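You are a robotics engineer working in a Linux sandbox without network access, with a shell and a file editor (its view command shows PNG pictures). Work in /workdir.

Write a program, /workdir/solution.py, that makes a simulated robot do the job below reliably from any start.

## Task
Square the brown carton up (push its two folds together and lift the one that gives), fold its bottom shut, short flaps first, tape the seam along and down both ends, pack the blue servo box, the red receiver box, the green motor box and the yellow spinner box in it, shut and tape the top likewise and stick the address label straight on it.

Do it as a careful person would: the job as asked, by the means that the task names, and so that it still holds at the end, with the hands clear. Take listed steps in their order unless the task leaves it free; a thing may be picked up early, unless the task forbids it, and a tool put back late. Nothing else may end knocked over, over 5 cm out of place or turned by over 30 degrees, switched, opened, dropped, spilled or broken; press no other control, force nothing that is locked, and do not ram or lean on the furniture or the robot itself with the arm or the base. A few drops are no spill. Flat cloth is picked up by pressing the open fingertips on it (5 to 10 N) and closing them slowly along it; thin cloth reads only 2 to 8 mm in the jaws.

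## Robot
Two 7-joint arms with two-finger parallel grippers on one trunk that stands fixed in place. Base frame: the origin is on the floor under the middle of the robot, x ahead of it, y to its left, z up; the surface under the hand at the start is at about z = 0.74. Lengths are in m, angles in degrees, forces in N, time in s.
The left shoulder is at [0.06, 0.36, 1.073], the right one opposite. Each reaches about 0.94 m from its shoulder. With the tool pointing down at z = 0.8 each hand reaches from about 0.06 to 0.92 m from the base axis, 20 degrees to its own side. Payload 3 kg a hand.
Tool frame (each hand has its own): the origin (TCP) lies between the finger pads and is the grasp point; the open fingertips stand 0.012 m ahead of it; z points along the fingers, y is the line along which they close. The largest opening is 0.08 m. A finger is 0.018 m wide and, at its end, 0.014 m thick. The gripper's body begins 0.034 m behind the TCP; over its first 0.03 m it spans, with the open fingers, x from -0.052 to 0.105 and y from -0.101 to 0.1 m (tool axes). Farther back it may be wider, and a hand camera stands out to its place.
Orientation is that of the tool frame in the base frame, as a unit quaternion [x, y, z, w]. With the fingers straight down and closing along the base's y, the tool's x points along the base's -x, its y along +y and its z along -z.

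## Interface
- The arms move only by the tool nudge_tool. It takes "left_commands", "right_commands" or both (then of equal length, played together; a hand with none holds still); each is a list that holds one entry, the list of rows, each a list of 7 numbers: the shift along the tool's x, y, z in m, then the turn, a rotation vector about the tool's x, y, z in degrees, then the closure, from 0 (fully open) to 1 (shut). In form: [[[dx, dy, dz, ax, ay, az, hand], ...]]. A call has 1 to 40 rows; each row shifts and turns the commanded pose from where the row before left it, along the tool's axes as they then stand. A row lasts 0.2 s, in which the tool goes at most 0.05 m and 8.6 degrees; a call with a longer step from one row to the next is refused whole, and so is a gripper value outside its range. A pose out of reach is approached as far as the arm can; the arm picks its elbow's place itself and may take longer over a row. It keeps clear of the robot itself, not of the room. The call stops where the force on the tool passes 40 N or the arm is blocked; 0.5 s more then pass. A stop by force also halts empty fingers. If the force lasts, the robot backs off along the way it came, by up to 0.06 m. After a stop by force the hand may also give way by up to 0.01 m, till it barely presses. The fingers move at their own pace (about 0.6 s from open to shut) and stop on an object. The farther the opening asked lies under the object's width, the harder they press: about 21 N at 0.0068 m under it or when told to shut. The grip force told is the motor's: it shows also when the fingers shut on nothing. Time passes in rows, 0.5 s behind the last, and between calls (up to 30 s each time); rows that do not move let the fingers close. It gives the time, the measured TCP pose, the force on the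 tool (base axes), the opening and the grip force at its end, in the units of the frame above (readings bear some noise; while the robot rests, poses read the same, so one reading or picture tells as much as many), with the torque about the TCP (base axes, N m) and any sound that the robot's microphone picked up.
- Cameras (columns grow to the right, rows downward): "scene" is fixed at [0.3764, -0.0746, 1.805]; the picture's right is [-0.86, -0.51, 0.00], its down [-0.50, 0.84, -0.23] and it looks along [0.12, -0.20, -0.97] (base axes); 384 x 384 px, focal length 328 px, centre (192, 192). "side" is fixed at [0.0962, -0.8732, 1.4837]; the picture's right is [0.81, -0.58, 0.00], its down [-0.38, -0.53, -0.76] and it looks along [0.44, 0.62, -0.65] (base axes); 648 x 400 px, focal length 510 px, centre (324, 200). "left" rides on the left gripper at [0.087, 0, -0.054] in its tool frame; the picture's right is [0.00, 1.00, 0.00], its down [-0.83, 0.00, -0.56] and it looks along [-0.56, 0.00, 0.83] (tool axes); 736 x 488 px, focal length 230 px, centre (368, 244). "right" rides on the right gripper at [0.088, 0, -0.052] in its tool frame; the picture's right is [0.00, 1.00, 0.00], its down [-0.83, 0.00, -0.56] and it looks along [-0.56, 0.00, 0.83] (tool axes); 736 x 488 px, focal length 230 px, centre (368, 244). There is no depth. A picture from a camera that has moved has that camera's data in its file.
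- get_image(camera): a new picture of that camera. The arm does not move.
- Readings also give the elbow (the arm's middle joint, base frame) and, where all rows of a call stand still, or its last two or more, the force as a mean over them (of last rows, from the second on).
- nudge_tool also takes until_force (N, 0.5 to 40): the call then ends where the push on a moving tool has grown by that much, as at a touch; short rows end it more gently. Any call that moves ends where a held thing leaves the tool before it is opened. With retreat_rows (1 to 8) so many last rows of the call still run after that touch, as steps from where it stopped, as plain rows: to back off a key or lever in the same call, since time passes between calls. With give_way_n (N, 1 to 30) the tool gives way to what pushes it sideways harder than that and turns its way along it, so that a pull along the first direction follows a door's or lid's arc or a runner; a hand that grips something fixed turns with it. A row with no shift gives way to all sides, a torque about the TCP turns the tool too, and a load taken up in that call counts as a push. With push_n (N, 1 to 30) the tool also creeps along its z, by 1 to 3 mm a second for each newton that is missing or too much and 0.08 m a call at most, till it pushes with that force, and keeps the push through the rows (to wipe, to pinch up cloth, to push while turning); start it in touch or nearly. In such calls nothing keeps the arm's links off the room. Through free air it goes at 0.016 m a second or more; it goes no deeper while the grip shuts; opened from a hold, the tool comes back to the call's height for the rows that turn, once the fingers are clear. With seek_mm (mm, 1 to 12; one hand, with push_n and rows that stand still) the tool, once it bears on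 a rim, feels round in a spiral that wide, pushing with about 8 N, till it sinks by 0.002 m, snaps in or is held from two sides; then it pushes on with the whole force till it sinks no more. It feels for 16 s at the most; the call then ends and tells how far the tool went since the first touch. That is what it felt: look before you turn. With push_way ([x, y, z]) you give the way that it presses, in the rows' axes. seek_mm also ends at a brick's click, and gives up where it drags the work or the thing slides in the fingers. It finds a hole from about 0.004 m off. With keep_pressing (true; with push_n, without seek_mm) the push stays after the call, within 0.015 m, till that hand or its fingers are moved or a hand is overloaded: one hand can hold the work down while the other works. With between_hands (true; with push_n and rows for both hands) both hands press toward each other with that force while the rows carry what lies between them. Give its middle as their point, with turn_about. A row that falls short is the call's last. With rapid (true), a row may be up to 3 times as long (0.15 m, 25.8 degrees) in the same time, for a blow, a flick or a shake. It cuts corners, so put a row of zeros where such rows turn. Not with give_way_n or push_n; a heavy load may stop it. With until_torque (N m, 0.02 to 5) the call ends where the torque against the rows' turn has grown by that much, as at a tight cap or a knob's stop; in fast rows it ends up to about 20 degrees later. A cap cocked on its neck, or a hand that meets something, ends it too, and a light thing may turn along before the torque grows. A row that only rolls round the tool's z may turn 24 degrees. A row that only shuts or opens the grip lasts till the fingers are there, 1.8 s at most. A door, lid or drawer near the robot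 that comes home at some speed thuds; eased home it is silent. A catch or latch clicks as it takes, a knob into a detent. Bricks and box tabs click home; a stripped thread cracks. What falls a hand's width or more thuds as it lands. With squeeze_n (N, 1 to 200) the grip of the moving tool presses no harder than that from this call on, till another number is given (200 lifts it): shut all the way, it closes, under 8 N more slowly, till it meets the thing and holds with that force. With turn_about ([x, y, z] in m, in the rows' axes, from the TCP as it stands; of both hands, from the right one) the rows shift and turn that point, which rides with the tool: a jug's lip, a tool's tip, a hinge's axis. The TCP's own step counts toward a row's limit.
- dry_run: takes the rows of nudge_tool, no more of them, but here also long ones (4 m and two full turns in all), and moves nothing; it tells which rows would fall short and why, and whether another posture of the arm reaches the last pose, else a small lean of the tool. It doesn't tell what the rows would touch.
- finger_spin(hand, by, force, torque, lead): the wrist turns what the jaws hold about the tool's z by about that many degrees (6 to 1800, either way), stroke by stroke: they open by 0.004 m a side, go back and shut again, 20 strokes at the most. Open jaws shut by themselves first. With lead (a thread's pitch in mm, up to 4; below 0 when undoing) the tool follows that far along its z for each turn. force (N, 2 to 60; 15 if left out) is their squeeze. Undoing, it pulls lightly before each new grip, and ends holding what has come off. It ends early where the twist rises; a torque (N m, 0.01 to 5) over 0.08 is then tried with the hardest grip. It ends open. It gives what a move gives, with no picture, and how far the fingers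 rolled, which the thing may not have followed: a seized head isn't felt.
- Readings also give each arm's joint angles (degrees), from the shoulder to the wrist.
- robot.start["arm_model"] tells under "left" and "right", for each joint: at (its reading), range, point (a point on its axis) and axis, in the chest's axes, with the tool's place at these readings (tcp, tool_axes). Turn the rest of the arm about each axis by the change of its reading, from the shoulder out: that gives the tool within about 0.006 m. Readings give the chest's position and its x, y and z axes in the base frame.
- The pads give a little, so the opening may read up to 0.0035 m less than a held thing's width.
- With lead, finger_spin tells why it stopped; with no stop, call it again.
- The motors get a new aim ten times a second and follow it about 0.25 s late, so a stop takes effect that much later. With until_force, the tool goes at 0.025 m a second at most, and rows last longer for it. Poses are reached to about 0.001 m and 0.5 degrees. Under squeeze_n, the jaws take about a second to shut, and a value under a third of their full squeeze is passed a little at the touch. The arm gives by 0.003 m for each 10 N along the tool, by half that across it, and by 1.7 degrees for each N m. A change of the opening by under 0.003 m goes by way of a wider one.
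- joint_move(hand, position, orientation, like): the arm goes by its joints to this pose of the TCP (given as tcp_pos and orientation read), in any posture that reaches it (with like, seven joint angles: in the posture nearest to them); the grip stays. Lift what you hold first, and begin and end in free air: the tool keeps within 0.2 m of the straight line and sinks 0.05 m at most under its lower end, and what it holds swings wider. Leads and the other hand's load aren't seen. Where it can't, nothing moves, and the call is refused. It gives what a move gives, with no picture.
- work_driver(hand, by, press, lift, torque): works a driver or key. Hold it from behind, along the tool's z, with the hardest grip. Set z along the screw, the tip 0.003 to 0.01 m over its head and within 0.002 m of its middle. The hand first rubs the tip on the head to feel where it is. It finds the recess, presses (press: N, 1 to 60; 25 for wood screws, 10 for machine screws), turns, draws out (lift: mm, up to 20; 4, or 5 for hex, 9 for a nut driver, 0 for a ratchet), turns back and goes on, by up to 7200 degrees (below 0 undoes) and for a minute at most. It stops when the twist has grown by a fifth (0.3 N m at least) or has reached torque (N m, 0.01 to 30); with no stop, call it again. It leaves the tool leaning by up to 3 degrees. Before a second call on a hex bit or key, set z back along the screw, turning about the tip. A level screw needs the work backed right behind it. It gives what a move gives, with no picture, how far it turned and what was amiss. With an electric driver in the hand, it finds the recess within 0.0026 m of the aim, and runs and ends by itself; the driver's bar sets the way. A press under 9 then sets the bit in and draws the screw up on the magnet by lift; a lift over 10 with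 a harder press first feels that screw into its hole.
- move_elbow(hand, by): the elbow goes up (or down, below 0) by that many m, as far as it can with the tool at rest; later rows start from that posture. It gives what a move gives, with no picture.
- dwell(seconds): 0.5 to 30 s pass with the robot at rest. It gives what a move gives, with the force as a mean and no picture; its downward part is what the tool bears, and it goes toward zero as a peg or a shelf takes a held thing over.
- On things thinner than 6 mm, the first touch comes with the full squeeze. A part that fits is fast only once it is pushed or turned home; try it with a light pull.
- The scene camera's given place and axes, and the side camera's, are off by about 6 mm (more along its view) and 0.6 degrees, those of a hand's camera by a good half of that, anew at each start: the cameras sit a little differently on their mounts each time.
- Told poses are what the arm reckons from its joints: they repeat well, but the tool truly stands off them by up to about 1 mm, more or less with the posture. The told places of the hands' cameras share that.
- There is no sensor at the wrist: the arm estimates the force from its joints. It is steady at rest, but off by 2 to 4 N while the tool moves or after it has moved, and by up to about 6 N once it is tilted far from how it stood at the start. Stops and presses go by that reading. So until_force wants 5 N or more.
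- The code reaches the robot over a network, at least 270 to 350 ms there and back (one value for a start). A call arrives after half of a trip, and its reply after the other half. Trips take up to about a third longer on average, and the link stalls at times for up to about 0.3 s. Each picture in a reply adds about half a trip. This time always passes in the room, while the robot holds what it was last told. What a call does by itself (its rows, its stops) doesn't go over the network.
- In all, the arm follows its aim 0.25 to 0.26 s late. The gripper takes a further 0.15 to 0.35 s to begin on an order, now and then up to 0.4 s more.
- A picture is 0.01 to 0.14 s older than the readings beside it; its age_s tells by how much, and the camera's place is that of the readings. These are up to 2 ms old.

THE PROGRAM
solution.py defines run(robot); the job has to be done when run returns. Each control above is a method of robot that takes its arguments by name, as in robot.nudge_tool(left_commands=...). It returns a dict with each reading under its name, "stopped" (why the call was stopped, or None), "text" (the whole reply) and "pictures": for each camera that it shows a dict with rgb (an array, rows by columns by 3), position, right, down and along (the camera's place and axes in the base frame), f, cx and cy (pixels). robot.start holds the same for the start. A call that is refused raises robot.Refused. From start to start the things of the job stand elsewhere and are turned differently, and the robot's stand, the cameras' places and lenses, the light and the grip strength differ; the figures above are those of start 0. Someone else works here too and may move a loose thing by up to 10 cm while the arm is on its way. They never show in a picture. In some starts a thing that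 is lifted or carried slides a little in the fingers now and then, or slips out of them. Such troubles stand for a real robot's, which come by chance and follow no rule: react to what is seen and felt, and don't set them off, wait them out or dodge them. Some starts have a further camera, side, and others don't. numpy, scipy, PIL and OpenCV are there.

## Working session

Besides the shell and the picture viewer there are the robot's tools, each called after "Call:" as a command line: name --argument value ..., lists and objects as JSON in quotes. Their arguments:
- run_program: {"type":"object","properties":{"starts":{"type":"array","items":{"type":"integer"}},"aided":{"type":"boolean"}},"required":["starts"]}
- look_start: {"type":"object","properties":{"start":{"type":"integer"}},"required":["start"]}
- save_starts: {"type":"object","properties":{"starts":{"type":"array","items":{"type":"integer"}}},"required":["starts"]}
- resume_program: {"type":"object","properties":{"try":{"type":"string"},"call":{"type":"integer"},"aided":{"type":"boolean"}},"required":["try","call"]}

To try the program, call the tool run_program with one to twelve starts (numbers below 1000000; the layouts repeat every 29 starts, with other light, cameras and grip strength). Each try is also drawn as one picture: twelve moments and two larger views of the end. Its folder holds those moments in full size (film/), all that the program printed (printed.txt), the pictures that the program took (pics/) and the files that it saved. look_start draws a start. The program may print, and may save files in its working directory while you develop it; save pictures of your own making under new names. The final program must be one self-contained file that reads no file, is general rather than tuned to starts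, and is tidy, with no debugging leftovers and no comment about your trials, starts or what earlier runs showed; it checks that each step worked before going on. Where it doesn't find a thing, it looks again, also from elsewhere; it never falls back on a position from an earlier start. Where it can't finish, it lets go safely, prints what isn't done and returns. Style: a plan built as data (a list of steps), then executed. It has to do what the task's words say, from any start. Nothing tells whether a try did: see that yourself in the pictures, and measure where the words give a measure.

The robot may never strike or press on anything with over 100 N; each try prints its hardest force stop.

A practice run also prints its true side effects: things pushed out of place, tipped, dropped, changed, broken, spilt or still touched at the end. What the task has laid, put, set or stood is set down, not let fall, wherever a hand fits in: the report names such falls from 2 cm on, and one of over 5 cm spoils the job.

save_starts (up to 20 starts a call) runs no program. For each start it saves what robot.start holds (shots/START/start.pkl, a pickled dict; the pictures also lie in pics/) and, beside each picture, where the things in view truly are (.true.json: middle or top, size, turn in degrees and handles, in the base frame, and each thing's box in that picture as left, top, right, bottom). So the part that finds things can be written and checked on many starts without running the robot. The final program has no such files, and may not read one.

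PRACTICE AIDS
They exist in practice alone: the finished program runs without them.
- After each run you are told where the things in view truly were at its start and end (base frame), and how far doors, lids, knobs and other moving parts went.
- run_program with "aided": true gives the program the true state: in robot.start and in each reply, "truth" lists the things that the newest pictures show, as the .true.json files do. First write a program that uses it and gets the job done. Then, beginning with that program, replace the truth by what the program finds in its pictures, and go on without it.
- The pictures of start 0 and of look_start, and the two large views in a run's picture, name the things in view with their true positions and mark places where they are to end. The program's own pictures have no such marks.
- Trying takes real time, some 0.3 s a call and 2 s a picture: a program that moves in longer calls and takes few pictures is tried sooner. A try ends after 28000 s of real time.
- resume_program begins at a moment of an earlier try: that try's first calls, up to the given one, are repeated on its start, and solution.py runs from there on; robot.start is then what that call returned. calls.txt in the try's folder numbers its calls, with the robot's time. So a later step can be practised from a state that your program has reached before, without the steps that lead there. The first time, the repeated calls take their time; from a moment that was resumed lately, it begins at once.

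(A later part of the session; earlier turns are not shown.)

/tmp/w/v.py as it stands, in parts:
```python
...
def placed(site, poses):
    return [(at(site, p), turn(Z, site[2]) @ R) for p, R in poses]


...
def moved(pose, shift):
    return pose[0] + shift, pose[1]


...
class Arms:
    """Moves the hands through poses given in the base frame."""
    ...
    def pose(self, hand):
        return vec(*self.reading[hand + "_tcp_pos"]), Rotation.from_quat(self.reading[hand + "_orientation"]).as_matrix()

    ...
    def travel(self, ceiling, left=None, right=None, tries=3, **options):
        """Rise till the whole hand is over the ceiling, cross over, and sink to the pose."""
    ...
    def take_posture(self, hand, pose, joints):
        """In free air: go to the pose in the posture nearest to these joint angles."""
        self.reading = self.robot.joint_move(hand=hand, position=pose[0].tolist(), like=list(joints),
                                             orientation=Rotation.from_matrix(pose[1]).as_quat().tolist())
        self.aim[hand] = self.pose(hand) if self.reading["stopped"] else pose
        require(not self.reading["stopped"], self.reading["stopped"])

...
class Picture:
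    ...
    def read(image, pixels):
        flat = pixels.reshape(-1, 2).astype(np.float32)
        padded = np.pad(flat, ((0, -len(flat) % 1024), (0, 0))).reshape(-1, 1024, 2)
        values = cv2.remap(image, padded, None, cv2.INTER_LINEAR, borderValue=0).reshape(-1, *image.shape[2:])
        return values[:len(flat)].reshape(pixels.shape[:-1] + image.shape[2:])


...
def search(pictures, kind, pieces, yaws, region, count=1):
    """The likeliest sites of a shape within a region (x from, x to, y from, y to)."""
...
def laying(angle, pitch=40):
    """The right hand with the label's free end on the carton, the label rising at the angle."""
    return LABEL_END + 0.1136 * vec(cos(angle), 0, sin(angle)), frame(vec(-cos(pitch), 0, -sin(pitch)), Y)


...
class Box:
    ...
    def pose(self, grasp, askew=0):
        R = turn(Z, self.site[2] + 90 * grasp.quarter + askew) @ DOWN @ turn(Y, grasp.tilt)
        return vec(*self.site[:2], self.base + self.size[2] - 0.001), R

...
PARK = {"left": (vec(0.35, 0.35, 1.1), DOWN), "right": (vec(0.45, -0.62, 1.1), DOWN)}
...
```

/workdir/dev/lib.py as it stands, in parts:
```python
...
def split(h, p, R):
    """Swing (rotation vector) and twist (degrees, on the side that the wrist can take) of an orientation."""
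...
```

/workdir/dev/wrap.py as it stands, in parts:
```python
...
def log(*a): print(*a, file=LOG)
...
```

```bash
cd /workdir; n=$(grep -n "^==== 21" runs/086_start75/log.txt | head -1 | cut -d: -f1); tail -n +$n runs/086_start75/log.txt | head -60 | cut -c1-330
```

```text
==== 21 take the label after call 471 cpu 70
[472] nudge take_label:1934 t1214 |L 351,350,1100 F1,1,1 w80.1 q12,-50,-8,156,-7,74,9
[473] joint take_label:1934 t1216 |L 350,350,1100 F1,2,2 w80.1 q1,-50,1,157,1,73,1 |R 665,-335,937 F1,0,-0 w79.8 q-9,32,12,92,-2,79,-168
[474] nudge take_label:1934 t1223 |R 451,-621,1099 F0,-0,-0 w79.8 q-24,-15,-9,130,-2,64,-32
[475] joint take_label:1934 t1225 |L 350,350,1100 F2,1,-1 w80.1 q1,-50,1,157,1,73,1 |R 450,-620,1100 F-0,0,0 w79.8 q-31,-15,-3,130,-1,64,-33
[476] nudge take_label:1935 t1230 |L 350,350,1100 F1,3,0 w80.1 q1,-50,1,157,1,73,1 |R 669,-184,914 F-1,-0,-0 w32.2 q8,26,16,131,30,-25,-116
   FIT paper 749,-168 11.5 q1.00 d 0,-0 0.2
[478] nudge take_label:1938 t1233 |R 675,-184,829 F-0,0,-2 w32.2 q11,40,10,127,18,-33,-105
[479] nudge take_label:1939 t1235 |R 699,-178,825 F-1,-1,-1 w32.2 q12,42,9,122,18,-30,-105
[480] nudge take_label:1940 t1236 |R 699,-178,836 F-6,-5,16 w2.2 q12,41,9,122,18,-32,-105 ## add[751,-166,825 y-78 t0] 
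[481] nudge take_label:1941 t1238 |R 695,-180,843 F-2,-2,-2 w0.3 q12,39,9,124,19,-29,-105 ## add[745,-168,829 y-78 t1] 
[482] nudge take_label:1942 t1242 |R 688,-181,924 F0,-1,-2 w0.3 q16,26,5,129,22,-21,-106 ## add[722,-172,878 y-78 t55] 
[483] get_i take_label:1943 ## add[722,-173,878 y-78 t55] 
   FIT paper 749,-169 11.5 q0.01 d 0,-0 -0.0
   peak 18 
==== 22 stick the label on after call 483 cpu 71
[484] nudge stick_label:1951 t1248 |R 631,-227,1034 F-0,0,-1 w0.3 q79,20,-72,115,29,59,-22 ## add[632,-222,976 y-165 t93] 
[485] nudge stick_label:1951 t1254 |R 561,-281,1032 F2,0,2 w0.3 q54,52,-71,83,33,127,68 ## add[523,-279,989 y89 t52] 
[486] get_i confirm_carton:1457 ## add[522,-279,989 y89 t51] 
   FIT card 546,-313 0.1 q0.78 d 0,3 1.2
[487] nudge stick_label:1953 t1256 |R 561,-281,972 F1,-1,2 w0.3 q54,56,-69,86,36,122,68 ## add[523,-280,929 y89 t52] 
[488] nudge stick_label:1954 t1260 |L 424,-48,1081 F1,1,0 w80.1 q23,-6,24,127,6,48,-2 <left hand out of reach, approached as far as the arm can: row 17 (row 17: the arm would meet the other arm; short by 0.006 m and 1.0 degrees)> ## add[522,-280,929 y89 t51] 
[489] nudge stick_label:1954 t1262 |L 424,-47,1081 F1,1,0 w80.1 q23,-6,24,127,6,48,-2 <left hand out of reach, approached as far as the arm can: row 2 (row 2: the arm would meet the other arm; short by 0.011 m and 1.0 degrees)>
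[490] nudge stick_label:1954 t1263 |L 424,-47,1081 F1,1,-0 w80.1 q23,-6,24,127,6,48,-2 <left hand out of reach, approached as far as the arm can: row 2 (row 2: the arm would meet the other arm; short by 0.011 m and 1.0 degrees)>
   TROUBLE OutOfReach('left hand out of reach, approached as far as the arm can: row 2 (row 2: the arm would meet the other arm; short by 0.011 m and 1.0 degrees
   peak 3 
==== 99 find the things again after call 490 cpu 71
[491] nudge let_go:2002 t1265 |L 424,-47,1081 F1,1,0 w80.1 q23,-6,24,127,6,48,-2 |R 561,-281,972 F0,1,1 w0.3 q54,56,-69,86,36,122,68
[492] nudge draw_off:1995 t1266 |L 424,-47,1081 F1,2,-0 w80.1 q23,-6,24,127,6,48,-2 <left hand out of reach, approached as far as the arm can: row 1 (row 1: the arm would meet the other arm; short by 0.01 m and 0.0 degrees)>
[493] nudge draw_off:1996 t1269 |L 349,350,1100 F0,0,-0 w80.1 q1,-50,1,157,1,73,2 ## add[522,-279,930 y89 t51] 
[494] joint draw_off:1996 t1270 |L 350,350,1100 F0,-0,1 w80.1 q1,-50,1,157,0,73,2 |R 561,-281,972 F0,0,0 w0.3 q54,56,-69,86,36,122,68 ## add[522,-280,929 y89 t51] 
[495] nudge see_carton:1446 t1276 |L 501,-205,984 F-0,2,1 w80.1 q32,31,22,94,-11,46,-11 |R 449,-621,1098 F0,-1,-1 w0.3 q92,23,-131,130,19,67,-49 ## add[449,-620,1041 y180 t91] 
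[496] get_i see_carton:1446 ## add[449,-620,1041 y180 t90] 
[497] nudge see_carton:1446 t1280 |L 576,-182,1060 F0,-0,-1 w80.1 q30,41,26,64,-15,77,-50 |R 450,-621,1100 F1,0,-1 w0.3 q92,23,-131,130,19,67,-49 ## add[450,-620,1043 y-180 t90] 
[498] get_i see_carton:1446 ## add[450,-620,1042 y-180 t90] 
   SEE 545,-316 y-0.3 a89,84,93,86 sk-3 q0.72 err 0.8,-1.8 y-0.3 true 90,90,90,90
   peak 2 
==== 22 stick the label on after call 498 cpu 72
[499] nudge stick_label:1951 t1286 |R 549,-321,1069 F3,1,1 w0.3 q135,-32,-120,92,-12,114,102 STOP stopped in row 21 (right hand): the force on the tool passed its limit at 56 N (the readings are from after the stop) (hand on the other arm); the commanded pose is now the measured one ## add[512,-317,1025 y96 t53] 
   TROUBLE Trouble('stopped in row 21 (right hand): the force on the tool passed its limit at 56 N (the readings are from after the stop) (hand on the other arm)
   peak 3 
==== 99 find the things again after call 499 cpu 72
[500] nudge let_go:2002 t1288 |L 593,-165,1057 F2,1,0 w80.1 q27,41,26,65,-13,75,-50 |R 548,-321,1069 F1,-0,1 w0.3 q136,-32,-121,92,-12,115,103 ## add[513,-318,1024 y95 t56] 
[501] nudge draw_off:1995 t1290 |L 593,-164,1096 F1,1,0 w80.1 q28,41,26,59,-13,81,-50 ## add[513,-319,1024 y95 t56] 
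[502] nudge draw_off:1996 t1295 |L 352,351,1109 F0,-1,-0 w80.1 q-6,-50,7,156,4,74,-3 ## add[513,-318,1024 y95 t56] 
[503] joint draw_off:1996 t1296 |L 350,350,1100 F1,1,1 w80.1 q1,-50,1,157,1,73,1 |R 548,-321,1069 F0,3,-0 w0.3 q136,-32,-121,91,-12,115,103 ## add[513,-319,1024 y95 t56] 
[504] nudge see_carton:1446 t1302 |L 501,-205,985 F1,2,0 w80.1 q32,30,23,94,-11,46,-10 |R 449,-620,1107 F-1,-1,-2 w0.3 q103,20,-140,130,12,66,-44 ## add[448,-621,1050 y180 t88] 
[505] get_i see_carton:1446 ## add[448,-620,1050 y180 t88] 
[506] nudge see_carton:1446 t1306 |L 575,-183,1060 F2,2,0 w80.1 q30,41,26,64,-15,77,-50 |R 450,-620,1103 F-0,-1,1 w0.3 q103,20,-140,130,13,66,-44 ## add[450,-619,1046 y-180 t90] 
   SEE 545,-316 y-0.2 a89,84,95,86 sk-4 q0.74 err 0.8,-1.9 y-0.2 true 90,90,90,90
   peak 3 
==== 22 stick the label on after call 507 cpu 72
[508] nudge stick_label:1951 t1312 |R 549,-320,1069 F1,-1,2 w0.3 q135,-33,-120,91,-13,115,103 STOP stopped in row 21 (right hand): the force on the tool passed its limit at 57 N (the readings are from after the stop) (hand on the other arm); the commanded pose is now the measured one ## add[514,-317,1024 y95 t54] 
   TROUBLE Trouble('stopped in row 21 (right hand): the force on the tool passed its limit at 57 N (the readings are from after the stop) (hand on the other arm)
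   peak 5 
==== 99 find the things again after call 508 cpu 72
[509] nudge let_go:2002 t1314 |L 593,-164,1057 F2,3,-0 w80.1 q27,41,26,65,-13,75,-50 |R 548,-321,1070 F-1,0,1 w0.3 q136,-33,-120,91,-13,115,103 ## add[513,-319,1025 y95 t56] 
[510] nudge draw_off:1995 t1315 |L 594,-163,1097 F1,0,-1 w80.1 q28,41,26,59,-13,81,-50
[511] nudge draw_off:1996 t1320 |L 351,349,1106 F3,1,-1 w80.1 q-6,-51,7,156,5,74,-3 ## add[513,-318,1025 y95 t56] 
[512] joint draw_off:1996 t1322 |L 350,350,1100 F2,1,-1 w80.1 q1,-50,1,157,1,73,1 |R 548,-321,1070 F2,1,-0 w0.3 q136,-33,-120,91,-13,115,104
```

```bash
cd /workdir; for d in runs/086_start* runs/074_start*; do echo "$d $(grep -E 'stick_label' $d/log.txt | grep nudge | sed -n '3,4p' | sed -E 's/.*\|([LR] [^ ]*) F[^ ]* w[^ ]* (q[^ ]*).*/\1 \2/' | tr '\n' ' ') $(grep -E 'stick_label' $d/log.txt | grep nudge | sed -n '6p' | sed -E 's/.*\|([LR] [^ ]*) F[^ ]* w[^ ]* (q[^ ]*).*/\1 \2/')  pick $(grep -E 'take_label' $d/log.txt | grep nudge | tail -1 | sed -E 's/.*\|([LR] [^ ]*) F[^ ]* w[^ ]* (q[^ ]*).*/\1 \2/')"; done; ls dev /tmp/w/*.py | tr '\n' ' '
```

```text
runs/086_start61 R 531,-290,973 q-12,28,22,98,-2,106,100 L 406,-168,1074 q27,9,31,112,-7,46,7  R 569,-289,870 q-10,43,20,89,-6,100,101  pick R 705,-138,924 q-3,28,25,112,-92,31,19
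runs/086_start62 R 562,-278,973 q2,32,6,89,3,109,97 L 439,-155,1074 q27,10,28,111,-6,46,3  R 601,-278,870 q2,47,6,79,1,104,97  pick R 705,-165,924 q4,26,9,112,-101,14,19
runs/086_start66 R 575,-294,972 q41,45,-48,84,24,116,77 L 451,-145,1075 q7,13,48,110,-12,48,6  R 575,-294,972 q41,45,-48,84,24,116,77  pick R 702,-198,923 q42,30,-30,128,-10,-18,-64
runs/086_start70 R 532,-282,972 q29,29,-24,97,10,107,85 L 402,-168,1074 q26,8,33,113,-9,46,12  R 572,-278,870 q16,42,-10,88,7,100,89  pick R 785,-230,924 q-12,38,31,105,54,-2,-168
runs/086_start73 L 414,-142,1075 q26,5,29,117,-4,45,2 R 540,-263,972 q-12,30,25,95,-2,106,104  L 476,-142,909 q8,35,42,129,-1,-17,-32  pick R 713,-42,923 q5,37,30,100,-86,46,19
runs/086_start75 R 561,-281,972 q54,56,-69,86,36,122,68 L 424,-48,1081 q23,-6,24,127,6,48,-2  L 424,-47,1081 q23,-6,24,127,6,48,-2  pick R 688,-181,924 q16,26,5,129,22,-21,-106
runs/086_start77 R 567,-270,973 q11,33,-4,87,7,110,95 L 442,-148,1074 q26,9,28,112,-5,47,1  R 606,-270,871 q10,48,-4,76,7,106,94  pick R 809,-131,924 q20,41,-7,92,-65,9,-10
runs/086_start80 R 524,-290,973 q3,25,4,100,3,105,96 L 400,-168,1072 q27,8,31,114,-7,46,6  R 563,-289,870 q2,40,5,91,2,98,96  pick R 675,-144,923 q8,24,8,115,-110,10,25
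runs/086_start83 R 570,-273,973 q27,36,-27,86,17,112,90 L 455,-141,1073 q27,10,25,111,-3,47,-6  R 609,-275,870 q19,50,-19,76,18,107,90  pick R 817,-148,924 q12,42,4,99,-0,-6,-94
runs/086_start85 R 530,-290,972 q-8,27,16,99,0,105,100 L 407,-167,1073 q28,8,30,113,-6,46,5  R 569,-289,870 q-6,42,15,90,-3,99,100  pick R 714,-112,923 q3,30,19,108,-93,25,15
runs/074_start30 R 553,-267,972 q-0,31,10,91,3,108,100 L 430,-145,1074 q27,7,28,114,-4,46,1  R 592,-266,870 q2,46,8,81,1,103,99  pick R 683,-142,924 q3,24,14,115,-105,15,22
runs/074_start31    pick 
runs/074_start34    pick 
runs/074_start40 R 572,-278,973 q-3,34,12,86,1,110,100 L 449,-156,1073 q27,11,28,109,-6,47,2  R 611,-278,870 q-1,50,10,74,-1,106,99  pick R 743,-128,924 q5,32,15,104,-88,25,12
runs/074_start44    pick 
runs/074_start52    pick 
runs/074_start55 R 503,-267,973 q-30,31,48,103,-13,106,106 L 360,-168,1074 q24,5,38,117,-9,46,22  R 541,-260,870 q-23,47,42,95,-20,101,108  pick R 584,-120,923 q-92,-32,116,144,-16,-21,-39
runs/074_start56 R 530,-288,972 q-9,27,18,98,-0,105,100 L 408,-165,1073 q27,8,30,113,-6,46,5  R 569,-288,870 q-6,42,15,90,-3,99,100  pick R 712,-112,923 q3,30,19,109,-93,25,16
/tmp/w/a.py /tmp/w/all29.py /tmp/w/bs.py /tmp/w/cal.py /tmp/w/col.py /tmp/w/dims.py /tmp/w/e.py /tmp/w/e1.py /tmp/w/e2.py /tmp/w/ed.py /tmp/w/ev.py /tmp/w/gf.py /tmp/w/gf2.py /tmp/w/gl.py /tmp/w/gs.py /tmp/w/he.py /tmp/w/jm.py /tmp/w/ld.py /tmp/w/m2.py /tmp/w/mk.py /tmp/w/plan.py /tmp/w/plan2.py /tmp/w/pq.py /tmp/w/sh.py /tmp/w/sq.py /tmp/w/sv.py /tmp/w/sv2.py /tmp/w/sv3.py /tmp/w/sv4.py /tmp/w/t.py /tmp/w/t1.py /tmp/w/tp.py /tmp/w/tp2.py /tmp/w/tq.py /tmp/w/tr.py /tmp/w/ts.py /tmp/w/v.py /tmp/w/x.py /tmp/w/x1.py /tmp/w/x2.py /tmp/w/x3.py  dev: build.py e1.py e10.py e11.py e12.py e13.py e14.py e15.py e16.py e17.py e18.py e19.py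 e2.py e20.py e21.py e22.py e23.py e24.py e25.py e3.py e4.py e5.py e6.py e7.py e8.py e8b.py e9.py exp.py lay.py lg lib.py map.py mk.sh mock.py mont.py pic.py wrap.py 
```

View /workdir/runs/086_start75/film.png

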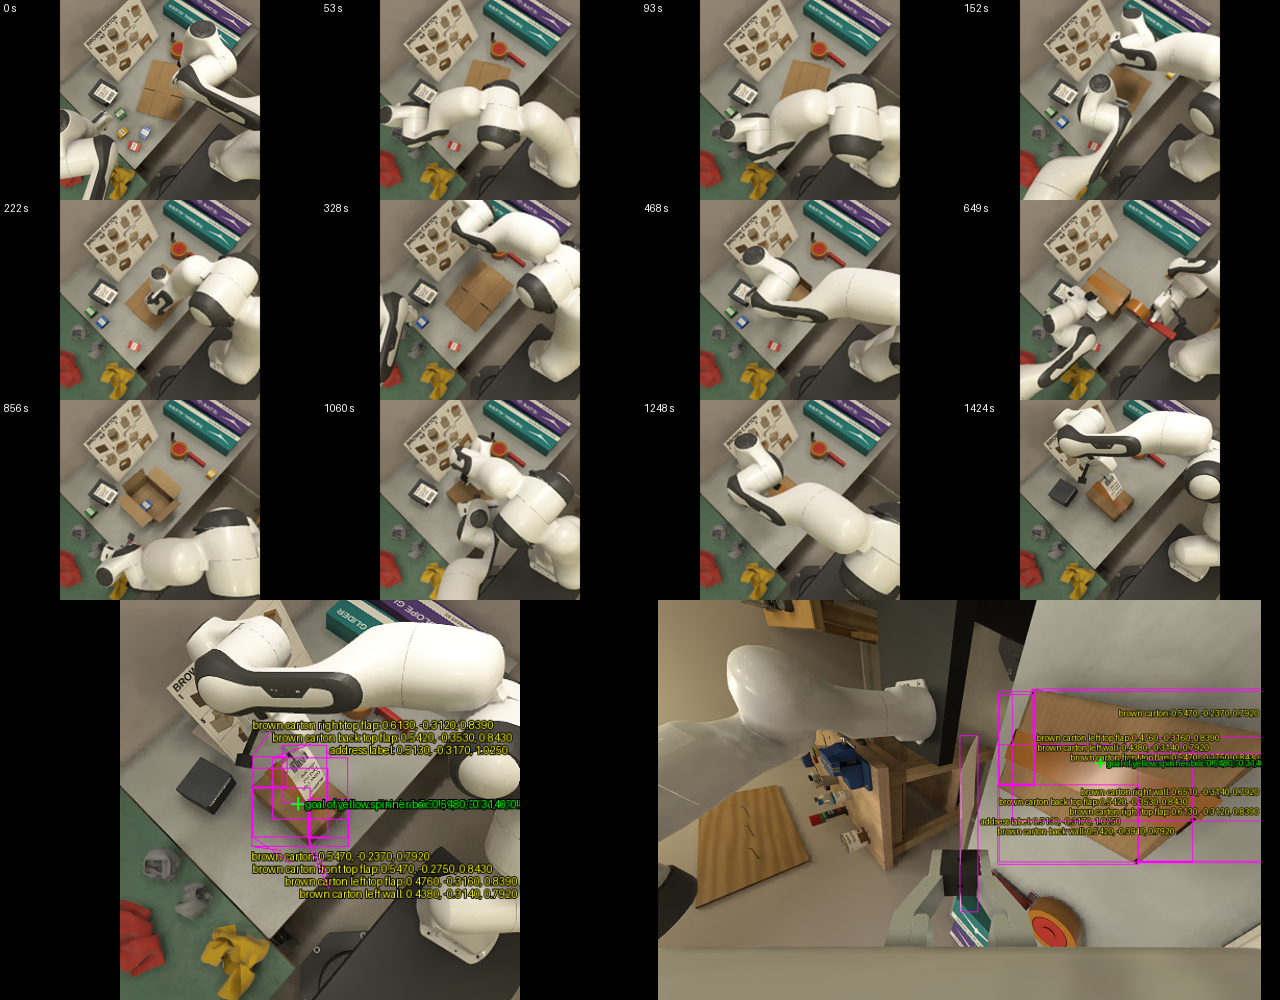

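```bash
cd /workdir; ctx(){ n=$(grep -n "TROUBLE" runs/086_start$1/log.txt | sed -n "$2p" | cut -d: -f1); sed -n "$((n-$3)),$((n+$4))p" runs/086_start$1/log.txt | sed -E 's/ q[-0-9,]{15,}//g; s/ \(the readings.*measured one//' | cut -c1-260; echo; }; ctx 70 2 16 0; ctx 75 1 14 0; ctx 73 1 14 0; ctx 75 2 22 0
```

```text
[82] nudge set_down:1503 t190 |R 497,-690,778 F-0,0,0 w50.3
[83] nudge set_down:1505 t192 |R 496,-689,838 F1,-0,-1 w50.3
   FIT yellow 497,-690 -269.7 q0.46 d 2,-0 0.3
   peak 4 {'lying': [0.54, -0.31, 5.0], 'bottom up': [0.565, -0.31, 0.0], 'top up': [0.555, -0.315, 5.0]}
==== 2 bring the flat carton into reach after call 84 cpu 40
[85] nudge see_carton:1446 t197 |L 547,-256,965 F-1,-0,0 w79.9 |R 690,-548,965 F-1,-1,-0 w79.9
   SEE 672,-365 y-23.3 a2 sk0 q0.77
[88] nudge slide_carton:1589 t204 |L 350,350,1098 F-1,2,1 w79.9 |R 642,-434,830 F-0,-1,1 w79.9
   FIT card 670,-360 -23.6 q0.89 d -1,5 -0.3
[90] nudge slide_carton:1591 t206 |R 642,-434,776 F-0,-1,0 w79.9
[91] nudge slide_carton:1592 t207 |R 643,-434,764 F-6,-0,18 w79.9
[92] nudge slide_carton:1593 t213 |R 552,-383,765 F6,1,18 w79.9
[93] nudge slide_carton:1594 t215 |R 546,-385,786 F-0,-2,1 w79.9
[94] nudge see_carton:1446 t220 |L 503,-268,964 F0,3,1 w79.9 |R 592,-500,964 F-0,-1,-1 w79.9
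[95] get_i see_carton:1446 ## C[564,-313,742 y-96 t0] 
   SEE 563,-311 y-5.7 a3 sk0 q0.68 err -0.9,1.9 y0.3 true 2
   TROUBLE Trouble("the flat carton didn't follow the fingers")

[51] get_i check_box:1525 ## Rt=-0 Rw=2 
   FIT yellow 390,-683 -0.1 q0.55 d -1,3 -0.1
   peak 4 {'lying': [0.53, -0.3, 0.0], 'bottom up': [0.565, -0.31, 0.0], 'top up': [0.545, -0.315, 0.0]}
==== 2 bring the flat carton into reach after call 51 cpu 25
[52] nudge see_carton:1446 t119 |L 481,-299,964 F0,2,-3 w80.1 |R 584,-548,965 F-0,-1,-0 w80.1
   SEE 507,-365 y26.5 a3 sk0 q0.82 err 1.0,-1.0 y-0.5 true 2
[55] nudge slide_carton:1589 t126 |L 350,350,1100 F1,0,1 w80.1 |R 540,-432,831 F0,-1,-1 w80.1
   FIT card 495,-361 26.5 q0.89 d -12,4 0.0
[57] nudge slide_carton:1591 t128 |R 540,-432,775 F-0,0,-0 w80.1
[58] nudge slide_carton:1592 t130 |R 540,-432,764 F-7,0,22 w79.8
[59] nudge slide_carton:1593 t135 |R 532,-378,764 F-3,-8,18 w80.1 ## C[523,-306,742 y-80 t0] 
[60] nudge slide_carton:1594 t136 |R 530,-376,786 F-1,0,-1 w80.1 ## C[522,-305,742 y-80 t0] 
[61] nudge see_carton:1446 t142 |L 485,-259,964 F0,2,-2 w80.1 |R 576,-492,964 F-0,-0,-2 w80.1
   SEE 523,-306 y10.0 a3 sk0 q0.87 err 1.1,-1.3 y0.0 true 2
   TROUBLE Trouble("the flat carton didn't follow the fingers")

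   FIT blue 663,34 -180.1 q0.82 d 2,-0 -0.1
   peak 2 {'lying': [0.52, -0.28, 0.0], 'bottom up': [0.565, -0.31, 0.0], 'top up': [0.525, -0.315, 0.0]}
==== 2 bring the flat carton into reach after call 25 cpu 19
[26] nudge see_carton:1446 t63 |L 515,-260,964 F1,-1,0 w80.0 |R 609,-492,963 F0,1,0 w80.0
[28] get_i see_carton:1446 ## Rt=-0 
   SEE 533,-306 y22.7 a2 sk0 q0.81 err -0.5,0.2 y0.7 true 2
[29] nudge slide_carton:1589 t70 |L 350,349,1100 F0,-0,1 w80.0 |R 561,-376,829 F0,0,1 w80.0
   FIT card 526,-302 22.5 q0.89 d -7,4 -0.2
[31] nudge slide_carton:1591 t71 |R 562,-375,775 F1,-1,1 w80.0
[32] nudge slide_carton:1592 t73 |R 562,-375,764 F-7,-0,21 w80.0
[33] nudge slide_carton:1593 t78 |R 522,-356,764 F-4,-2,18 w80.0 ## C[508,-284,742 y-80 t0] 
[34] nudge slide_carton:1594 t79 |R 520,-355,786 F-0,-0,-0 w80.0 ## C[508,-283,742 y-80 t0] 
[35] nudge see_carton:1446 t85 |L 475,-238,964 F-0,0,0 w80.0 |R 566,-471,964 F-1,-1,-0 w80.0
   SEE 507,-283 y9.8 a2 sk0 q0.84 err -0.9,0.3 y-0.2 true 2
   TROUBLE Trouble("the flat carton didn't follow the fingers")

[95] nudge see_carton:1446 t229 |L 483,-259,964 F1,1,-0 w80.1 |R 576,-491,964 F-0,-1,-1 w80.1
   SEE 532,-302 y1.0 a3 sk0 q0.89 err 1.5,-0.9 y-0.0 true 2
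   peak 24 
==== 3 push its folds together and lift the one that gives after call 97 cpu 49
[98] nudge take_folds:1603 t243 |L 529,-174,854 F-0,2,2 w0.0 |R 535,-539,874 F-0,-2,0 w80.1
   FIT card 530,-302 0.8 q0.65 d -2,0 -0.2
[101] nudge take_folds:1605 t246 |L 530,-174,762 F4,0,-0 w0.0 |R 536,-538,782 F-1,-0,1 w80.1
[102] nudge take_folds:1606 t249 |L 530,-187,753 F2,7,-1 w0.0 |R 535,-523,775 F0,-7,-2 w80.1
[103] nudge open_carton:1620 t252 |L 533,-188,753 F-2,28,7 w0.0 |R 536,-522,793 F1,-24,1 w80.1 ## C[532,-303,742 y-89 t0] Bw=171 Lw=9 
[104] nudge open_carton:1621 t256 |L 531,-186,754 F2,5,-1 w0.0 |R 535,-495,857 F-0,-4,-1 w80.1 ## C[531,-302,743 y-89 t0] Bw=144 Lw=36 
[105] nudge open_carton:1624 t261 |L 530,-185,758 F1,6,-2 w0.0 |R 534,-409,915 F-1,-3,1 w80.1 ## C[530,-304,747 y-88 t3] Bw=100 Lw=80 
[106] dwell open_carton:1625 t265 |L 530,-185,758 F1,6,-1 w0.0 |R 534,-409,915 F-1,-3,1 w80.1
[107] nudge open_carton:1627 t268 |L 530,-175,754 F0,0,-1 w0.0 |R 535,-523,828 F1,1,-0 w80.1 ## C[530,-302,742 y-89 t0] Bw=156 Lw=24 
[108] nudge see_carton:1446 t274 |L 486,-261,963 F1,2,0 w80.1 |R 578,-493,963 F0,0,0 w80.1
[110] get_i see_carton:1446 ## Rw=24 
   SEE 532,-304 y1.0 a24 sk0 q0.73 err 2.2,-1.5 y0.0 true 24
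   peak 28 
==== 4 square it up after call 110 cpu 50
[111] nudge take_folds:1603 t281 |L 530,-176,854 F2,2,-0 w0.0 |R 537,-529,912 F1,-0,-2 w80.1
   FIT card 530,-304 0.5 q0.61 d -2,-0 -0.5
[114] nudge take_folds:1605 t285 |L 530,-176,762 F0,2,-1 w0.0 |R 536,-528,820 F0,-2,-0 w80.1
[115] nudge take_folds:1606 t286 |L 531,-177,753 F-1,-0,1 w0.0 |R 536,-527,812 F0,-2,0 w80.1 STOP stopped in row 5 (left hand): the force on the tool passed its limit at 40 N
   TROUBLE Trouble('stopped in row 5 (left hand): the force on the tool passed its limit at 40 N (the readings are from after the stop); the commanded pose is no
```

```bash
cd /workdir; ctx(){ n=$(grep -n "TROUBLE" runs/086_start$1/log.txt | sed -n "$2p" | cut -d: -f1); sed -n "$((n-$3)),$((n+$4))p" runs/086_start$1/log.txt | sed -E 's/ \(the readings.*measured one//' | cut -c1-260; echo; }; ctx 61 2 8 0; ctx 70 1 8 0; ctx 80 2 8 12; ctx 83 1 4 4;  grep -c . runs/086_start83/log.txt; grep STOCK runs/086_start83/log.txt runs/086_start70/log.txt runs/086_start61/log.txt | cut -c1-330
```

```text
   SEE 514,-320 y-1.5 a-41,-11,-67,-73 sk-3 q0.70 err -0.9,-1.4 y-0.5 true -40,-10,-68,-71
   peak 12 
==== 14 pack the blue servo box after call 263 cpu 53
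[264] nudge pick:1481 t707 |L 350,350,1099 F-1,0,-1 w79.8 q-8,-50,9,157,7,74,-5 |R 663,-140,841 F1,-1,0 w67.0 q8,40,13,95,-5,58,22
   FIT blue 648,-140 89.7 q1.00 d -1,0 0.3
[266] nudge home_in:1472 t709 |R 653,-140,796 F1,-1,1 w67.0 q9,43,12,97,-5,52,22
   FIT blue 648,-140 89.8 q1.00 d 0,-0 0.1
[268] nudge home_in:1472 t711 |R 651,-141,782 F1,-0,1 w67.0 q8,44,13,97,-6,51,23 STOP stopped in row 1 (right hand): the force on the tool changed by as much as was asked; the commanded pose now lies on the row's line, as far along as the tool got
   TROUBLE Trouble('the hand met something at the blue box')

==== 1 make room after call 12 cpu 9
[13] nudge pick:1481 t40 |L 351,350,1100 F-1,2,1 w79.9 q-2,-50,3,157,2,73,-0 |R 502,-110,837 F0,-1,3 w64.0 q18,19,12,132,-22,36,-43 ## Lb=0 Lt=0 Lw=2 lab[861,-193,777 y-62 t0] red[503,-161,752 y-3 t0] 
[14] get_i home_in:1469 ## red[504,-178,752 y-4 t0] 
   FIT red 506,-127 0.8 q0.28 d 4,-4 -0.6
[15] nudge home_in:1472 t42 |R 505,-122,793 F-1,-1,0 w64.0 q19,25,9,131,-26,31,-40
   FIT red 509,-123 -2.5 q0.28 d 3,4 -3.3
[17] nudge home_in:1472 t45 |R 509,-123,763 F-1,-1,-1 w64.0 q20,30,8,129,-26,29,-36
[18] nudge pick:1484 t46 |R 509,-123,763 F-1,-1,-0 w0.0 q20,30,8,129,-26,29,-36
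   TROUBLE Trouble("the red box isn't gripped")

[401] nudge tape:1918 t1027 |R 333,-329,1037 F-4,-1,-4 w22.0 q-20,-12,-17,160,56,106,0 <heard: rip, rip> ## gun[371,-321,1002 y-1 t90] 
   SLIDE red -1.7,-0.7 -0.9 q0.97
[403] nudge tape:1918 t1033 |R 263,-329,992 F-2,-0,-6 w22.0 q-23,-11,-23,168,46,103,-30 ## gre[506,-357,789 y179 t3] gun[311,-320,973 y0 t90] 
[404] nudge tape:1918 t1039 |R 219,-329,936 F-8,-1,-4 w22.0 q-36,1,-13,170,41,98,-63 <heard: rip> ## blu[504,-293,757 y0 t0] red[504,-356,757 y88 t3] gun[271,-320,935 y0 t90] 
   SLIDE red -0.3,-0.7 -0.9 q0.96
[406] nudge tape:1918 t1041 |R 219,-329,924 F-6,-1,-5 w22.0 q-36,4,-13,169,41,96,-65 ## gun[271,-320,923 y0 t90] 
   SLIDE red -0.5,-1.0 -1.1 q0.93
[408] nudge tape:1918 t1043 |R 220,-328,904 F-7,-1,-4 w22.0 q-35,10,-12,167,43,94,-69 <right hand out of reach, approached as far as the arm can: row 5 (row 5: the arm would meet the robot's body; short by 0.005 m and 0.0 degrees)> <heard: rip> ## blu[504,-293
   TROUBLE OutOfReach("right hand out of reach, approached as far as the arm can: row 5 (row 5: the arm would meet the robot's body; short by 0.005 m and 0.0 deg
   peak 16 
==== 99 find the things again after call 408 cpu 60
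[409] nudge let_go:2002 t1045 |L 506,-256,860 F-1,0,15 w0.0 q5,68,52,98,-32,2,-37 |R 220,-328,904 F-7,-1,-4 w22.0 q-35,10,-12,167,43,94,-69 ## gun[272,-320,902 y0 t90] 
[410] nudge draw_off:1993 t1047 |L 506,-256,860 F-0,-2,5 w12.2 q5,68,53,98,-32,2,-37 ## blu[506,-293,757 y1 t0] C[510,-248,792 y1 t90] gre[509,-357,789 y180 t3] red[507,-356,757 y89 t3] gun[273,-320,903 y0 t90] yel[505,-295,789 y2 t0] 
[411] nudge draw_off:1995 t1049 |L 505,-237,885 F-1,-0,3 w12.2 q1,63,54,103,-32,3,-36
[412] nudge draw_off:1996 t1054 |L 349,350,1101 F-1,-0,4 w12.2 q-133,62,145,155,-31,84,33 ## C[511,-248,792 y1 t90] gre[510,-357,789 y180 t3] yel[506,-295,789 y2 t0] 
[413] joint draw_off:1996 t1060 |L 350,350,1100 F-2,-1,1 w12.2 q1,-50,1,157,1,73,1 |R 221,-328,904 F-2,-2,-5 w22.0 q-35,10,-12,167,43,94,-69 ## blu[506,-293,758 y1 t0] red[508,-356,757 y89 t3] 
[414] nudge carry_gun:1839 t1066 |R 510,-642,810 F-2,0,-5 w22.0 q-19,24,-12,131,13,25,-41 <heard: snap> ## gun[560,-625,804 y0 t3] 
[415] nudge lay_gun:1847 t1068 |R 510,-643,780 F-2,0,-4 w22.0 q-20,29,-10,130,15,22,-43 ## gun[560,-625,774 y0 t3] 
[416] nudge leave_gun:1826 t1070 |R 510,-642,780 F-3,1,-0 w55.9 q-20,29,-10,130,15,22,-43 ## gun[559,-625,769 y1 t0] 
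[417] nudge leave_gun:1828 t1073 |R 508,-642,930 F-2,0,-1 w55.9 q-16,9,-16,131,4,40,-35
[418] nudge draw_off:1995 t1074 |R 508,-643,970 F-1,1,0 w55.9 q-16,4,-17,130,2,45,-34

[335] nudge grip_gun:1815 t845 |R 657,-720,777 F-1,1,0 w22.1 q-12,52,-23,88,26,45,-43 ## gun[704,-705,769 y-2 t0] 
[336] get_i tape:1911 ## gun[704,-704,769 y-2 t0] 
   SLIDE red -0.2,0.2 -0.5 q0.95
[337] nudge carry_gun:1839 t848 |R 675,-653,848 F-1,1,0 w0.0 q-12,44,-20,88,32,60,-27 STOP stopped in row 11 (right hand): the held thing left the tool; the commanded pose is now the measured one ## Bt=88 Ft=88 gun[721,-688,769 y-1 t0] yel[552,-275,789 y176 t0
   TROUBLE Trouble('stopped in row 11 (right hand): the held thing left the tool; the commanded pose is now the measured one')
   peak 12 
==== 99 find the things again after call 337 cpu 44
[338] nudge let_go:2002 t850 |L 492,-299,862 F1,1,5 w24.0 q62,48,-7,90,-9,14,23 |R 675,-654,847 F-0,2,1 w0.0 q-12,45,-20,88,32,60,-27
[339] nudge draw_off:1995 t852 |L 482,-290,896 F1,0,0 w24.0 q63,42,-7,94,-9,15,24 ## blu[552,-273,757 y177 t0] C[559,-230,792 y-3 t90] Bt=42 Ft=56 Lt=88 gre[550,-340,787 y178 t0] red[549,-347,755 y178 t0] yel[551,-275,789 y176 t0] 

485
runs/086_start83/log.txt:   STOCK front 0.448 mat 0.068 leaflet 0.908 carton 736,-265,13 gun 845,-757,-2 [0.    0.    0.769] feeder 879,-130,18 blue 562,-170,163 h28 z740 red 736,-79,61 h24 z740 green 648,-105,-0 h40 z740 yellow 824,4,303 h36 z740
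runs/086_start83/log.txt:   STOCK front 0.448 mat 0.068 leaflet 0.908 carton 553,-307,-4 gun 863,-743,-1 [0.    0.    0.769] feeder 879,-130,18 blue* 553,-273,-363 h28 z747 red* 552,-346,-183 h24 z747 green* 553,-343,-2 h40 z771 yellow* 551,-278,-364 h36 z775
runs/086_start70/log.txt:   STOCK front 0.450 mat -0.028 leaflet 0.896 carton 673,-367,-24 gun 827,-731,15 [0.    0.    0.769] feeder 837,-205,29 blue 574,-92,75 h28 z740 red 502,-123,1 h24 z740 green 592,-181,238 h40 z740 yellow 527,-272,75 h36 z740
runs/086_start70/log.txt:   STOCK front 0.450 mat -0.028 leaflet 0.896 carton 672,-365,-23 gun 827,-731,15 [0.    0.    0.769] feeder 837,-205,29 blue 574,-92,76 h28 z740 red 503,-180,177 h24 z740 green 592,-182,235 h40 z740 yellow 526,-274,76 h40 z740
runs/086_start70/log.txt:   STOCK front 0.450 mat -0.028 leaflet 0.896 carton 563,-311,-6 gun 827,-731,15 [0.    0.    0.769] feeder 837,-205,29 blue 574,-92,76 h28 z740 red 704,-85,1 h24 z740 green 735,-173,182 h40 z740 yellow 498,-689,91 h36 z740
runs/086_start61/log.txt:   STOCK front 0.348 mat -0.032 leaflet 0.768 carton 532,-410,9 gun 713,-873,-11 [0.    0.    0.769] feeder 765,-156,-14 blue 565,-120,90 h28 z740 red 470,-91,262 h24 z740 green 561,-217,88 h40 z740 yellow 683,-258,178 h36 z740
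runs/086_start61/log.txt:   STOCK front 0.348 mat -0.032 leaflet 0.768 carton 533,-410,9 gun 712,-873,-11 [0.    0.    0.769] feeder 765,-156,-14 blue 649,-140,89 h28 z740 red 470,-91,82 h24 z740 green 561,-218,87 h40 z740 yellow 683,-258,177 h36 z740
runs/086_start61/log.txt:   STOCK front 0.348 mat -0.032 leaflet 0.768 carton 514,-318,-1 gun 710,-876,-11 [0.    0.    0.769] feeder 765,-156,-14 blue 649,-141,90 h28 z740 red 470,-91,81 h24 z740 green 693,-75,179 h40 z740 yellow 707,-710,270 h36 z740
```

```bash
cd /workdir; for d in runs/086_start* runs/074_start{30,40,55,56}; do echo "$d $(grep -oE "'top up': [^]]*" $d/log.txt | tail -1) | $(grep -E 'nudge tape' $d/log.txt | grep -E '\|R (1|2)[0-9][0-9],' | sed -E 's/.*\|(R [^ ]*) F([^ ]*) w[^ ]* (q[^ ]*).*/\1 F\2 \3/' | sort | head -1)"; done; grep -h "FIT \(red\|blue\|green\|yellow\)" runs/086*/log.txt runs/074*/log.txt runs/082*/log.txt | sed -E 's/.* q([0-9.]+) .*/\1/' | sort -n | awk '{h[int($1*20)]++} END{for(i=0;i<=20;i++) printf "%.2f:%d ", i/20, h[i]}'
```

```text
runs/086_start61 'top up': [0.515, -0.335, 0.0 | R 232,-336,923 F-1,-0,-7 q-22,8,-22,164,42,99,-66
runs/086_start62 'top up': [0.545, -0.335, 0.0 | R 261,-325,935 F-4,2,-1 q-23,4,-19,165,48,98,-62
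runs/086_start66 'top up': [0.545, -0.315, 0.0 | R 255,-313,936 F-2,0,-4 q-22,2,-19,168,50,97,-62
runs/086_start70 'top up': [0.555, -0.315, 0.0 | R 265,-304,936 F-3,1,-2 q-23,2,-15,167,52,97,-62
runs/086_start73 'top up': [0.525, -0.315, 0.0 | R 242,-310,923 F-8,-1,-4 q-22,5,-20,168,49,96,-65
runs/086_start75 'top up': [0.545, -0.315, 0.0 | R 258,-316,935 F-6,0,-4 q-24,2,-18,168,50,97,-62
runs/086_start77 'top up': [0.555, -0.315, 0.0 | R 266,-312,935 F-1,-3,-5 q-25,3,-14,166,52,98,-61
runs/086_start80 'top up': [0.505, -0.325, 0.0 | R 219,-329,924 F-6,-1,-5 q-36,4,-13,169,41,96,-65
runs/086_start83 'top up': [0.555, -0.315, 0.0 | R 267,-294,924 F-3,-2,-3 q-24,2,-14,171,59,93,-64
runs/086_start85 'top up': [0.515, -0.325, 0.0 | R 233,-333,922 F-6,-5,-2 q-24,6,-22,167,44,97,-66
runs/074_start30 'top up': [0.545, -0.315, 0.0 | R 259,-316,935 F-6,0,-8 q-21,2,-20,167,50,97,-62
runs/074_start40 'top up': [0.555, -0.315, 0.0 | R 274,-319,897 F-4,-4,0 q-24,14,-14,162,53,96,-67
runs/074_start55 'top up': [0.505, -0.335, 0.0 | R 216,-359,924 F-4,-3,-4 q-17,5,-34,165,36,98,-65
runs/074_start56 'top up': [0.515, -0.325, 0.0 | R 231,-328,936 F-6,2,-1 q-23,1,-24,169,43,97,-63
0.00:5 0.05:1 0.10:0 0.15:0 0.20:0 0.25:4 0.30:3 0.35:4 0.40:8 0.45:50 0.50:15 0.55:18 0.60:29 0.65:31 0.70:43 0.75:52 0.80:25 0.85:19 0.90:5 0.95:22 1.00:37 
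```

```bash
cd /workdir; python - <<'EOF'
import glob,re
for f in sorted(glob.glob('runs/086*/log.txt')+glob.glob('runs/074*/log.txt')+glob.glob('runs/082*/log.txt')):
    L=open(f).read().split('\n')
    for i,l in enumerate(L):
        m=re.search(r'FIT (red|blue|green|yellow|gun) .* q([0-9.]+) ',l)
        if m and float(m[2])<0.45:
            nxt=next((x for x in L[i+1:i+6] if 'nudge' in x or 'TROUBLE' in x or 'peak' in x),'')
            tr=any('TROUBLE' in x for x in L[i+1:i+6])
            print(f[5:16],l.strip(),'|',re.sub(r'\[\d+\] nudge ','',nxt)[:24],'TROUBLE' if tr else '')
EOF
```

```text
074_start30 FIT yellow 546,13 120.3 q0.37 d 1,0 -0.5 | home_in:1465 t102 |R 545 
074_start30 FIT yellow 336,-74 116.5 q0.00 d 0,0 0.0 |    TROUBLE Trouble("the  TROUBLE
074_start31 FIT yellow 543,-281 -180.0 q0.38 d -1,-5 0.4 |    peak 3  
074_start40 FIT blue 587,-171 95.5 q0.00 d 0,0 0.0 |    TROUBLE Trouble("the  TROUBLE
074_start40 FIT yellow 715,-90 162.9 q0.26 d 3,0 -0.1 | home_in:1465 t737 |R 715 
074_start55 FIT green 451,-122 254.2 q0.34 d 1,3 -0.4 | home_in:1465 t44 |R 452, 
074_start55 FIT green 450,-121 254.2 q0.25 d -0,1 -0.0 | home_in:1465 t47 |R 450, 
074_start55 FIT green 689,15 -91.9 q0.30 d -2,4 -1.9 |    peak 3 {'lying': [0.4 
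074_start55 FIT yellow 503,-299 -181.4 q0.31 d -1,-2 0.2 |    peak 3  
074_start56 FIT yellow 458,-38 9.4 q0.44 d 1,-1 0.8 | home_in:1465 t1240 |R 45 
082_start33 FIT green 590,-208 125.2 q0.00 d 0,0 0.0 |    TROUBLE Trouble("the  TROUBLE
082_start52 FIT yellow 644,-133 278.3 q0.38 d 1,1 1.1 | home_in:1466 t74 |R 643, 
082_start56 FIT yellow 458,-39 9.8 q0.42 d 1,-1 0.1 | home_in:1466 t95 |R 458, 
086_start61 FIT blue 568,-120 90.5 q0.08 d 4,0 0.6 |    TROUBLE Trouble("the  TROUBLE
086_start62 FIT yellow 393,-65 90.0 q0.00 d 0,0 0.0 |    TROUBLE Trouble("the  TROUBLE
086_start70 FIT red 506,-127 0.8 q0.28 d 4,-4 -0.6 | home_in:1472 t42 |R 505, TROUBLE
086_start70 FIT red 509,-123 -2.5 q0.28 d 3,4 -3.3 | home_in:1472 t45 |R 509, TROUBLE
086_start70 FIT green 734,-172 0.1 q0.44 d -1,-0 0.1 | pick:1481 t174 |L 350,35 
086_start73 FIT yellow 568,-5 27.1 q0.41 d -1,3 -0.3 | home_in:1472 t738 |R 568 
086_start73 FIT yellow 519,-273 -178.9 q0.37 d -5,1 0.6 |    peak 2  
086_start75 FIT yellow 531,-72 -3.6 q0.43 d -0,-0 -0.1 | home_in:1472 t97 |R 530, 
086_start75 FIT green 751,-36 0.2 q0.43 d 1,2 0.3 | home_in:1472 t889 |R 750 
086_start80 FIT yellow 799,2 96.1 q0.00 d 0,0 0.0 |    TROUBLE Trouble("the  TROUBLE
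086_start83 FIT yellow 551,-278 -363.5 q0.44 d -3,-3 -0.6 |    peak 2  
086_start85 FIT yellow 458,-39 189.8 q0.42 d 1,-1 1.7 | home_in:1472 t99 |R 457, 
```

```bash
cd /workdir; cp solution.py /tmp/w/sol_086.py; cat /tmp/w/v.py > solution.py; cat >> solution.py <<'EOF'

def run(robot):
    arms = Arms(robot)
    arms.travel(0.95, left=PARK["left"])
    hover = placed((0.546, -0.315, 0), [moved(laying(51), Z * 0.1)])[0]
    show = lambda: print(arms.reading["clock"], np.round(arms.reading["right_joint angles"]), arms.reading["right_elbow"], np.round(arms.pose("right")[0], 3))
    for like in [(54, 52, -71, 83, 33, 127, 68), (135, -32, -120, 92, -12, 114, 102), (-30, 31, 48, 103, -13, 106, 106)]:
        arms.take_posture("right", hover, like); show()
        arms.reading = robot.move_elbow(hand="right", by=0.3); show(); print(arms.reading["text"][:200].split("\n")[0])
        arms.take_posture("right", hover, like); show()
        arms.take_posture("right", hover, (-8, 25, 16, 100, 0, 105, 100)); show()
EOF
```

```text
(no output)
```

Call:
run_program --starts '[75]' --aided true

```text
start 75: the program ran to its end; ended at 35 s after 13 calls; force stops 0; side effects: none; picture: runs/087_start75/film.png
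truly, at the start (base frame, m): brown carton middle [0.506, -0.364, 0.742], turned -63.0 degrees; blue servo box middle [0.44, -0.16, 0.754], turned 12.0 degrees; brown carton inside top [0.466, -0.384, 0.818], turned -63.0 degrees; red receiver box middle [0.433, -0.068, 0.752], turned -67.0 degrees; green motor box middle [0.617, -0.142, 0.76], turned 84.0 degrees; yellow spinner box middle [0.53, -0.077, 0.758], turned 177.0 degrees; address label middle [0.748, -0.167, 0.815], turned -78.0 degrees; grey sock middle [0.561, 0.08, 0.769], its own corners (two of the hem, then the upper outer ends) [[0.535, 0.045, 0.745], [0.59, 0.097, 0.749], [0.548, 0.116, 0.75], [0.593, 0.121, 0.75]], the middle of its top edge [0.559, 0.041, 0.775], 21% lying open; yellow polishing cloth middle [0.383, 0.101, 0.763], its own corners [[0.463, 0.125, 0.743], [0.442, 0.051, 0.75], [0.402, 0.046, 0.741], [0.357, 0.184, 0.742]], 22% lying open; grey sock middle [0.705, 0.076, 0.771], its own corners (two of the hem, then the upper outer ends) [[0.659, 0.096, 0.743], [0.695, 0.056, 0.754], [0.713, 0.084, 0.741], [0.73, 0.131, 0.742]], the middle of its top edge [0.713, 0.089, 0.83], 22% lying open; brown carton left bottom flap middle [0.416, -0.375, 0.748], turned to 0.0 degrees (shut 90.0, open 0.0); brown carton front bottom flap middle [0.426, -0.404, 0.742], turned to 0.0 degrees (shut 90.0, open 0.0); brown carton back bottom flap middle [0.494, -0.538, 0.751], turned to 0.0 degrees (shut 90.0, open 0.0); brown carton left wall middle [0.492, -0.337, 0.748], turned to 2.0 degrees (shut 90.0, open 0.0); brown carton back wall middle [0.573, -0.498, 0.751], turned to 178.0 degrees (shut 90.0, open 0.0); brown carton right bottom flap middle [0.511, -0.563, 0.744], turned to -0.0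 degrees (shut 90.0, open 0.0)
truly, at the end (base frame, m): brown carton middle [0.506, -0.364, 0.742], turned -63.0 degrees; blue servo box middle [0.44, -0.16, 0.754], turned 12.0 degrees; brown carton inside top [0.466, -0.384, 0.818], turned -63.0 degrees; red receiver box middle [0.433, -0.068, 0.752], turned -67.0 degrees; green motor box middle [0.617, -0.142, 0.76], turned 84.0 degrees; yellow spinner box middle [0.53, -0.077, 0.758], turned 177.0 degrees; address label middle [0.748, -0.167, 0.815], turned -78.0 degrees; brown carton left top flap middle [0.568, -0.299, 0.748], turned to 0.0 degrees (shut 90.0, open 0.0); brown carton front top flap middle [0.585, -0.324, 0.742], turned to 0.0 degrees (shut 90.0, open 0.0); brown carton left wall middle [0.492, -0.337, 0.748], turned to 2.0 degrees (shut 90.0, open 0.0); brown carton left bottom flap middle [0.416, -0.375, 0.748], turned to 0.0 degrees (shut 90.0, open 0.0); brown carton front bottom flap middle [0.426, -0.404, 0.742], turned to 0.0 degrees (shut 90.0, open 0.0); brown carton back top flap middle [0.653, -0.458, 0.751], turned to 0.0 degrees (shut 90.0, open 0.0); label feeder middle [0.774, -0.161, 0.777], turned -78.0 degrees; brown carton back wall middle [0.573, -0.498, 0.751], turned to 178.0 degrees (shut 90.0, open 0.0); brown carton back bottom flap middle [0.494, -0.538, 0.751], turned to 0.0 degrees (shut 90.0, open 0.0)
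truly, parts that move: brown carton left bottom flap turns from 90 (shut) to 0 (open) degrees: 0 at the start, 0 to 0 on the way, 0 at the end; brown carton front bottom flap turns from 90 (shut) to 0 (open) degrees: 0 at the start, 0 to 0 on the way, 0 at the end; brown carton back bottom flap turns from 90 (shut) to 0 (open) degrees: 0 at the start, 0 to 0 on the way, 0 at the end; brown carton left wall turns from 90 (shut) to 0 (open) degrees: 2 at the start, 2 to 2 on the way, 2 at the end; brown carton back wall turns from 90 (shut) to 0 (open) degrees: 178 at the start, 178 to 178 on the way, 178 at the end; brown carton right bottom flap turns from 90 (shut) to 0 (open) degrees: -0 at the start, -0 to -0 on the way, -0 at the end; brown carton left top flap turns from 90 (shut) to 0 (open) degrees: 0 at the start, 0 to 0 on the way, 0 at the end; brown carton front top flap turns from 90 (shut) to 0 (open) degrees: 0 at the start, 0 to 0 on the way, 0 at the end
6.6 [ 53.  50. -68.  83.  31. 126.  70.] [0.278, -0.196, 1.2531] [ 0.561 -0.28   1.033]
8.8 [ 24.  30. -22.  85.  12. 117.  90.] [0.279, -0.2969, 1.3069] [ 0.561 -0.28   1.033]
clock: 8.8
11.1 [ 53.  50. -68.  83.  31. 126.  70.] [0.2782, -0.196, 1.2519] [ 0.562 -0.28   1.033]
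14.2 [  4.  28.   3.  85.   5. 116.  98.] [0.2819, -0.34, 1.3119] [ 0.561 -0.28   1.033]
19.2 [ 145.  -42. -123.   85.  -14.  118.  118.] [0.301, -0.4451, 1.2768] [ 0.562 -0.28   1.033]
20.9 [ 162.  -32. -149.   85.   -4.  116.  107.] [0.2889, -0.3879, 1.3041] [ 0.561 -0.28   1.033]
clock: 20.9
22.7 [ 145.  -42. -124.   85.  -14.  118.  118.] [0.2998, -0.4441, 1.2772] [ 0.562 -0.28   1.033]
27.9 [  4.  28.   3.  85.   5. 116.  98.] [0.2821, -0.3391, 1.3111] [ 0.561 -0.28   1.033]
29.6 [-14.  31.  26.  85.  -2. 116. 105.] [0.2881, -0.3791, 1.306] [ 0.561 -0.28   1.032]
31.2 [  4.  28.   4.  85.   4. 116.  98.] [0.2819, -0.3401, 1.3109] [ 0.562 -0.28   1.033]
clock: 31.2
33.0 [-14.  31.  26.  85.  -2. 116. 105.] [0.2881, -0.379, 1.3059] [ 0.561 -0.28   1.032]
34.7 [  4.  28.   3.  85.   5. 116.  97.] [0.2823, -0.34, 1.311] [ 0.561 -0.28   1.033]
```

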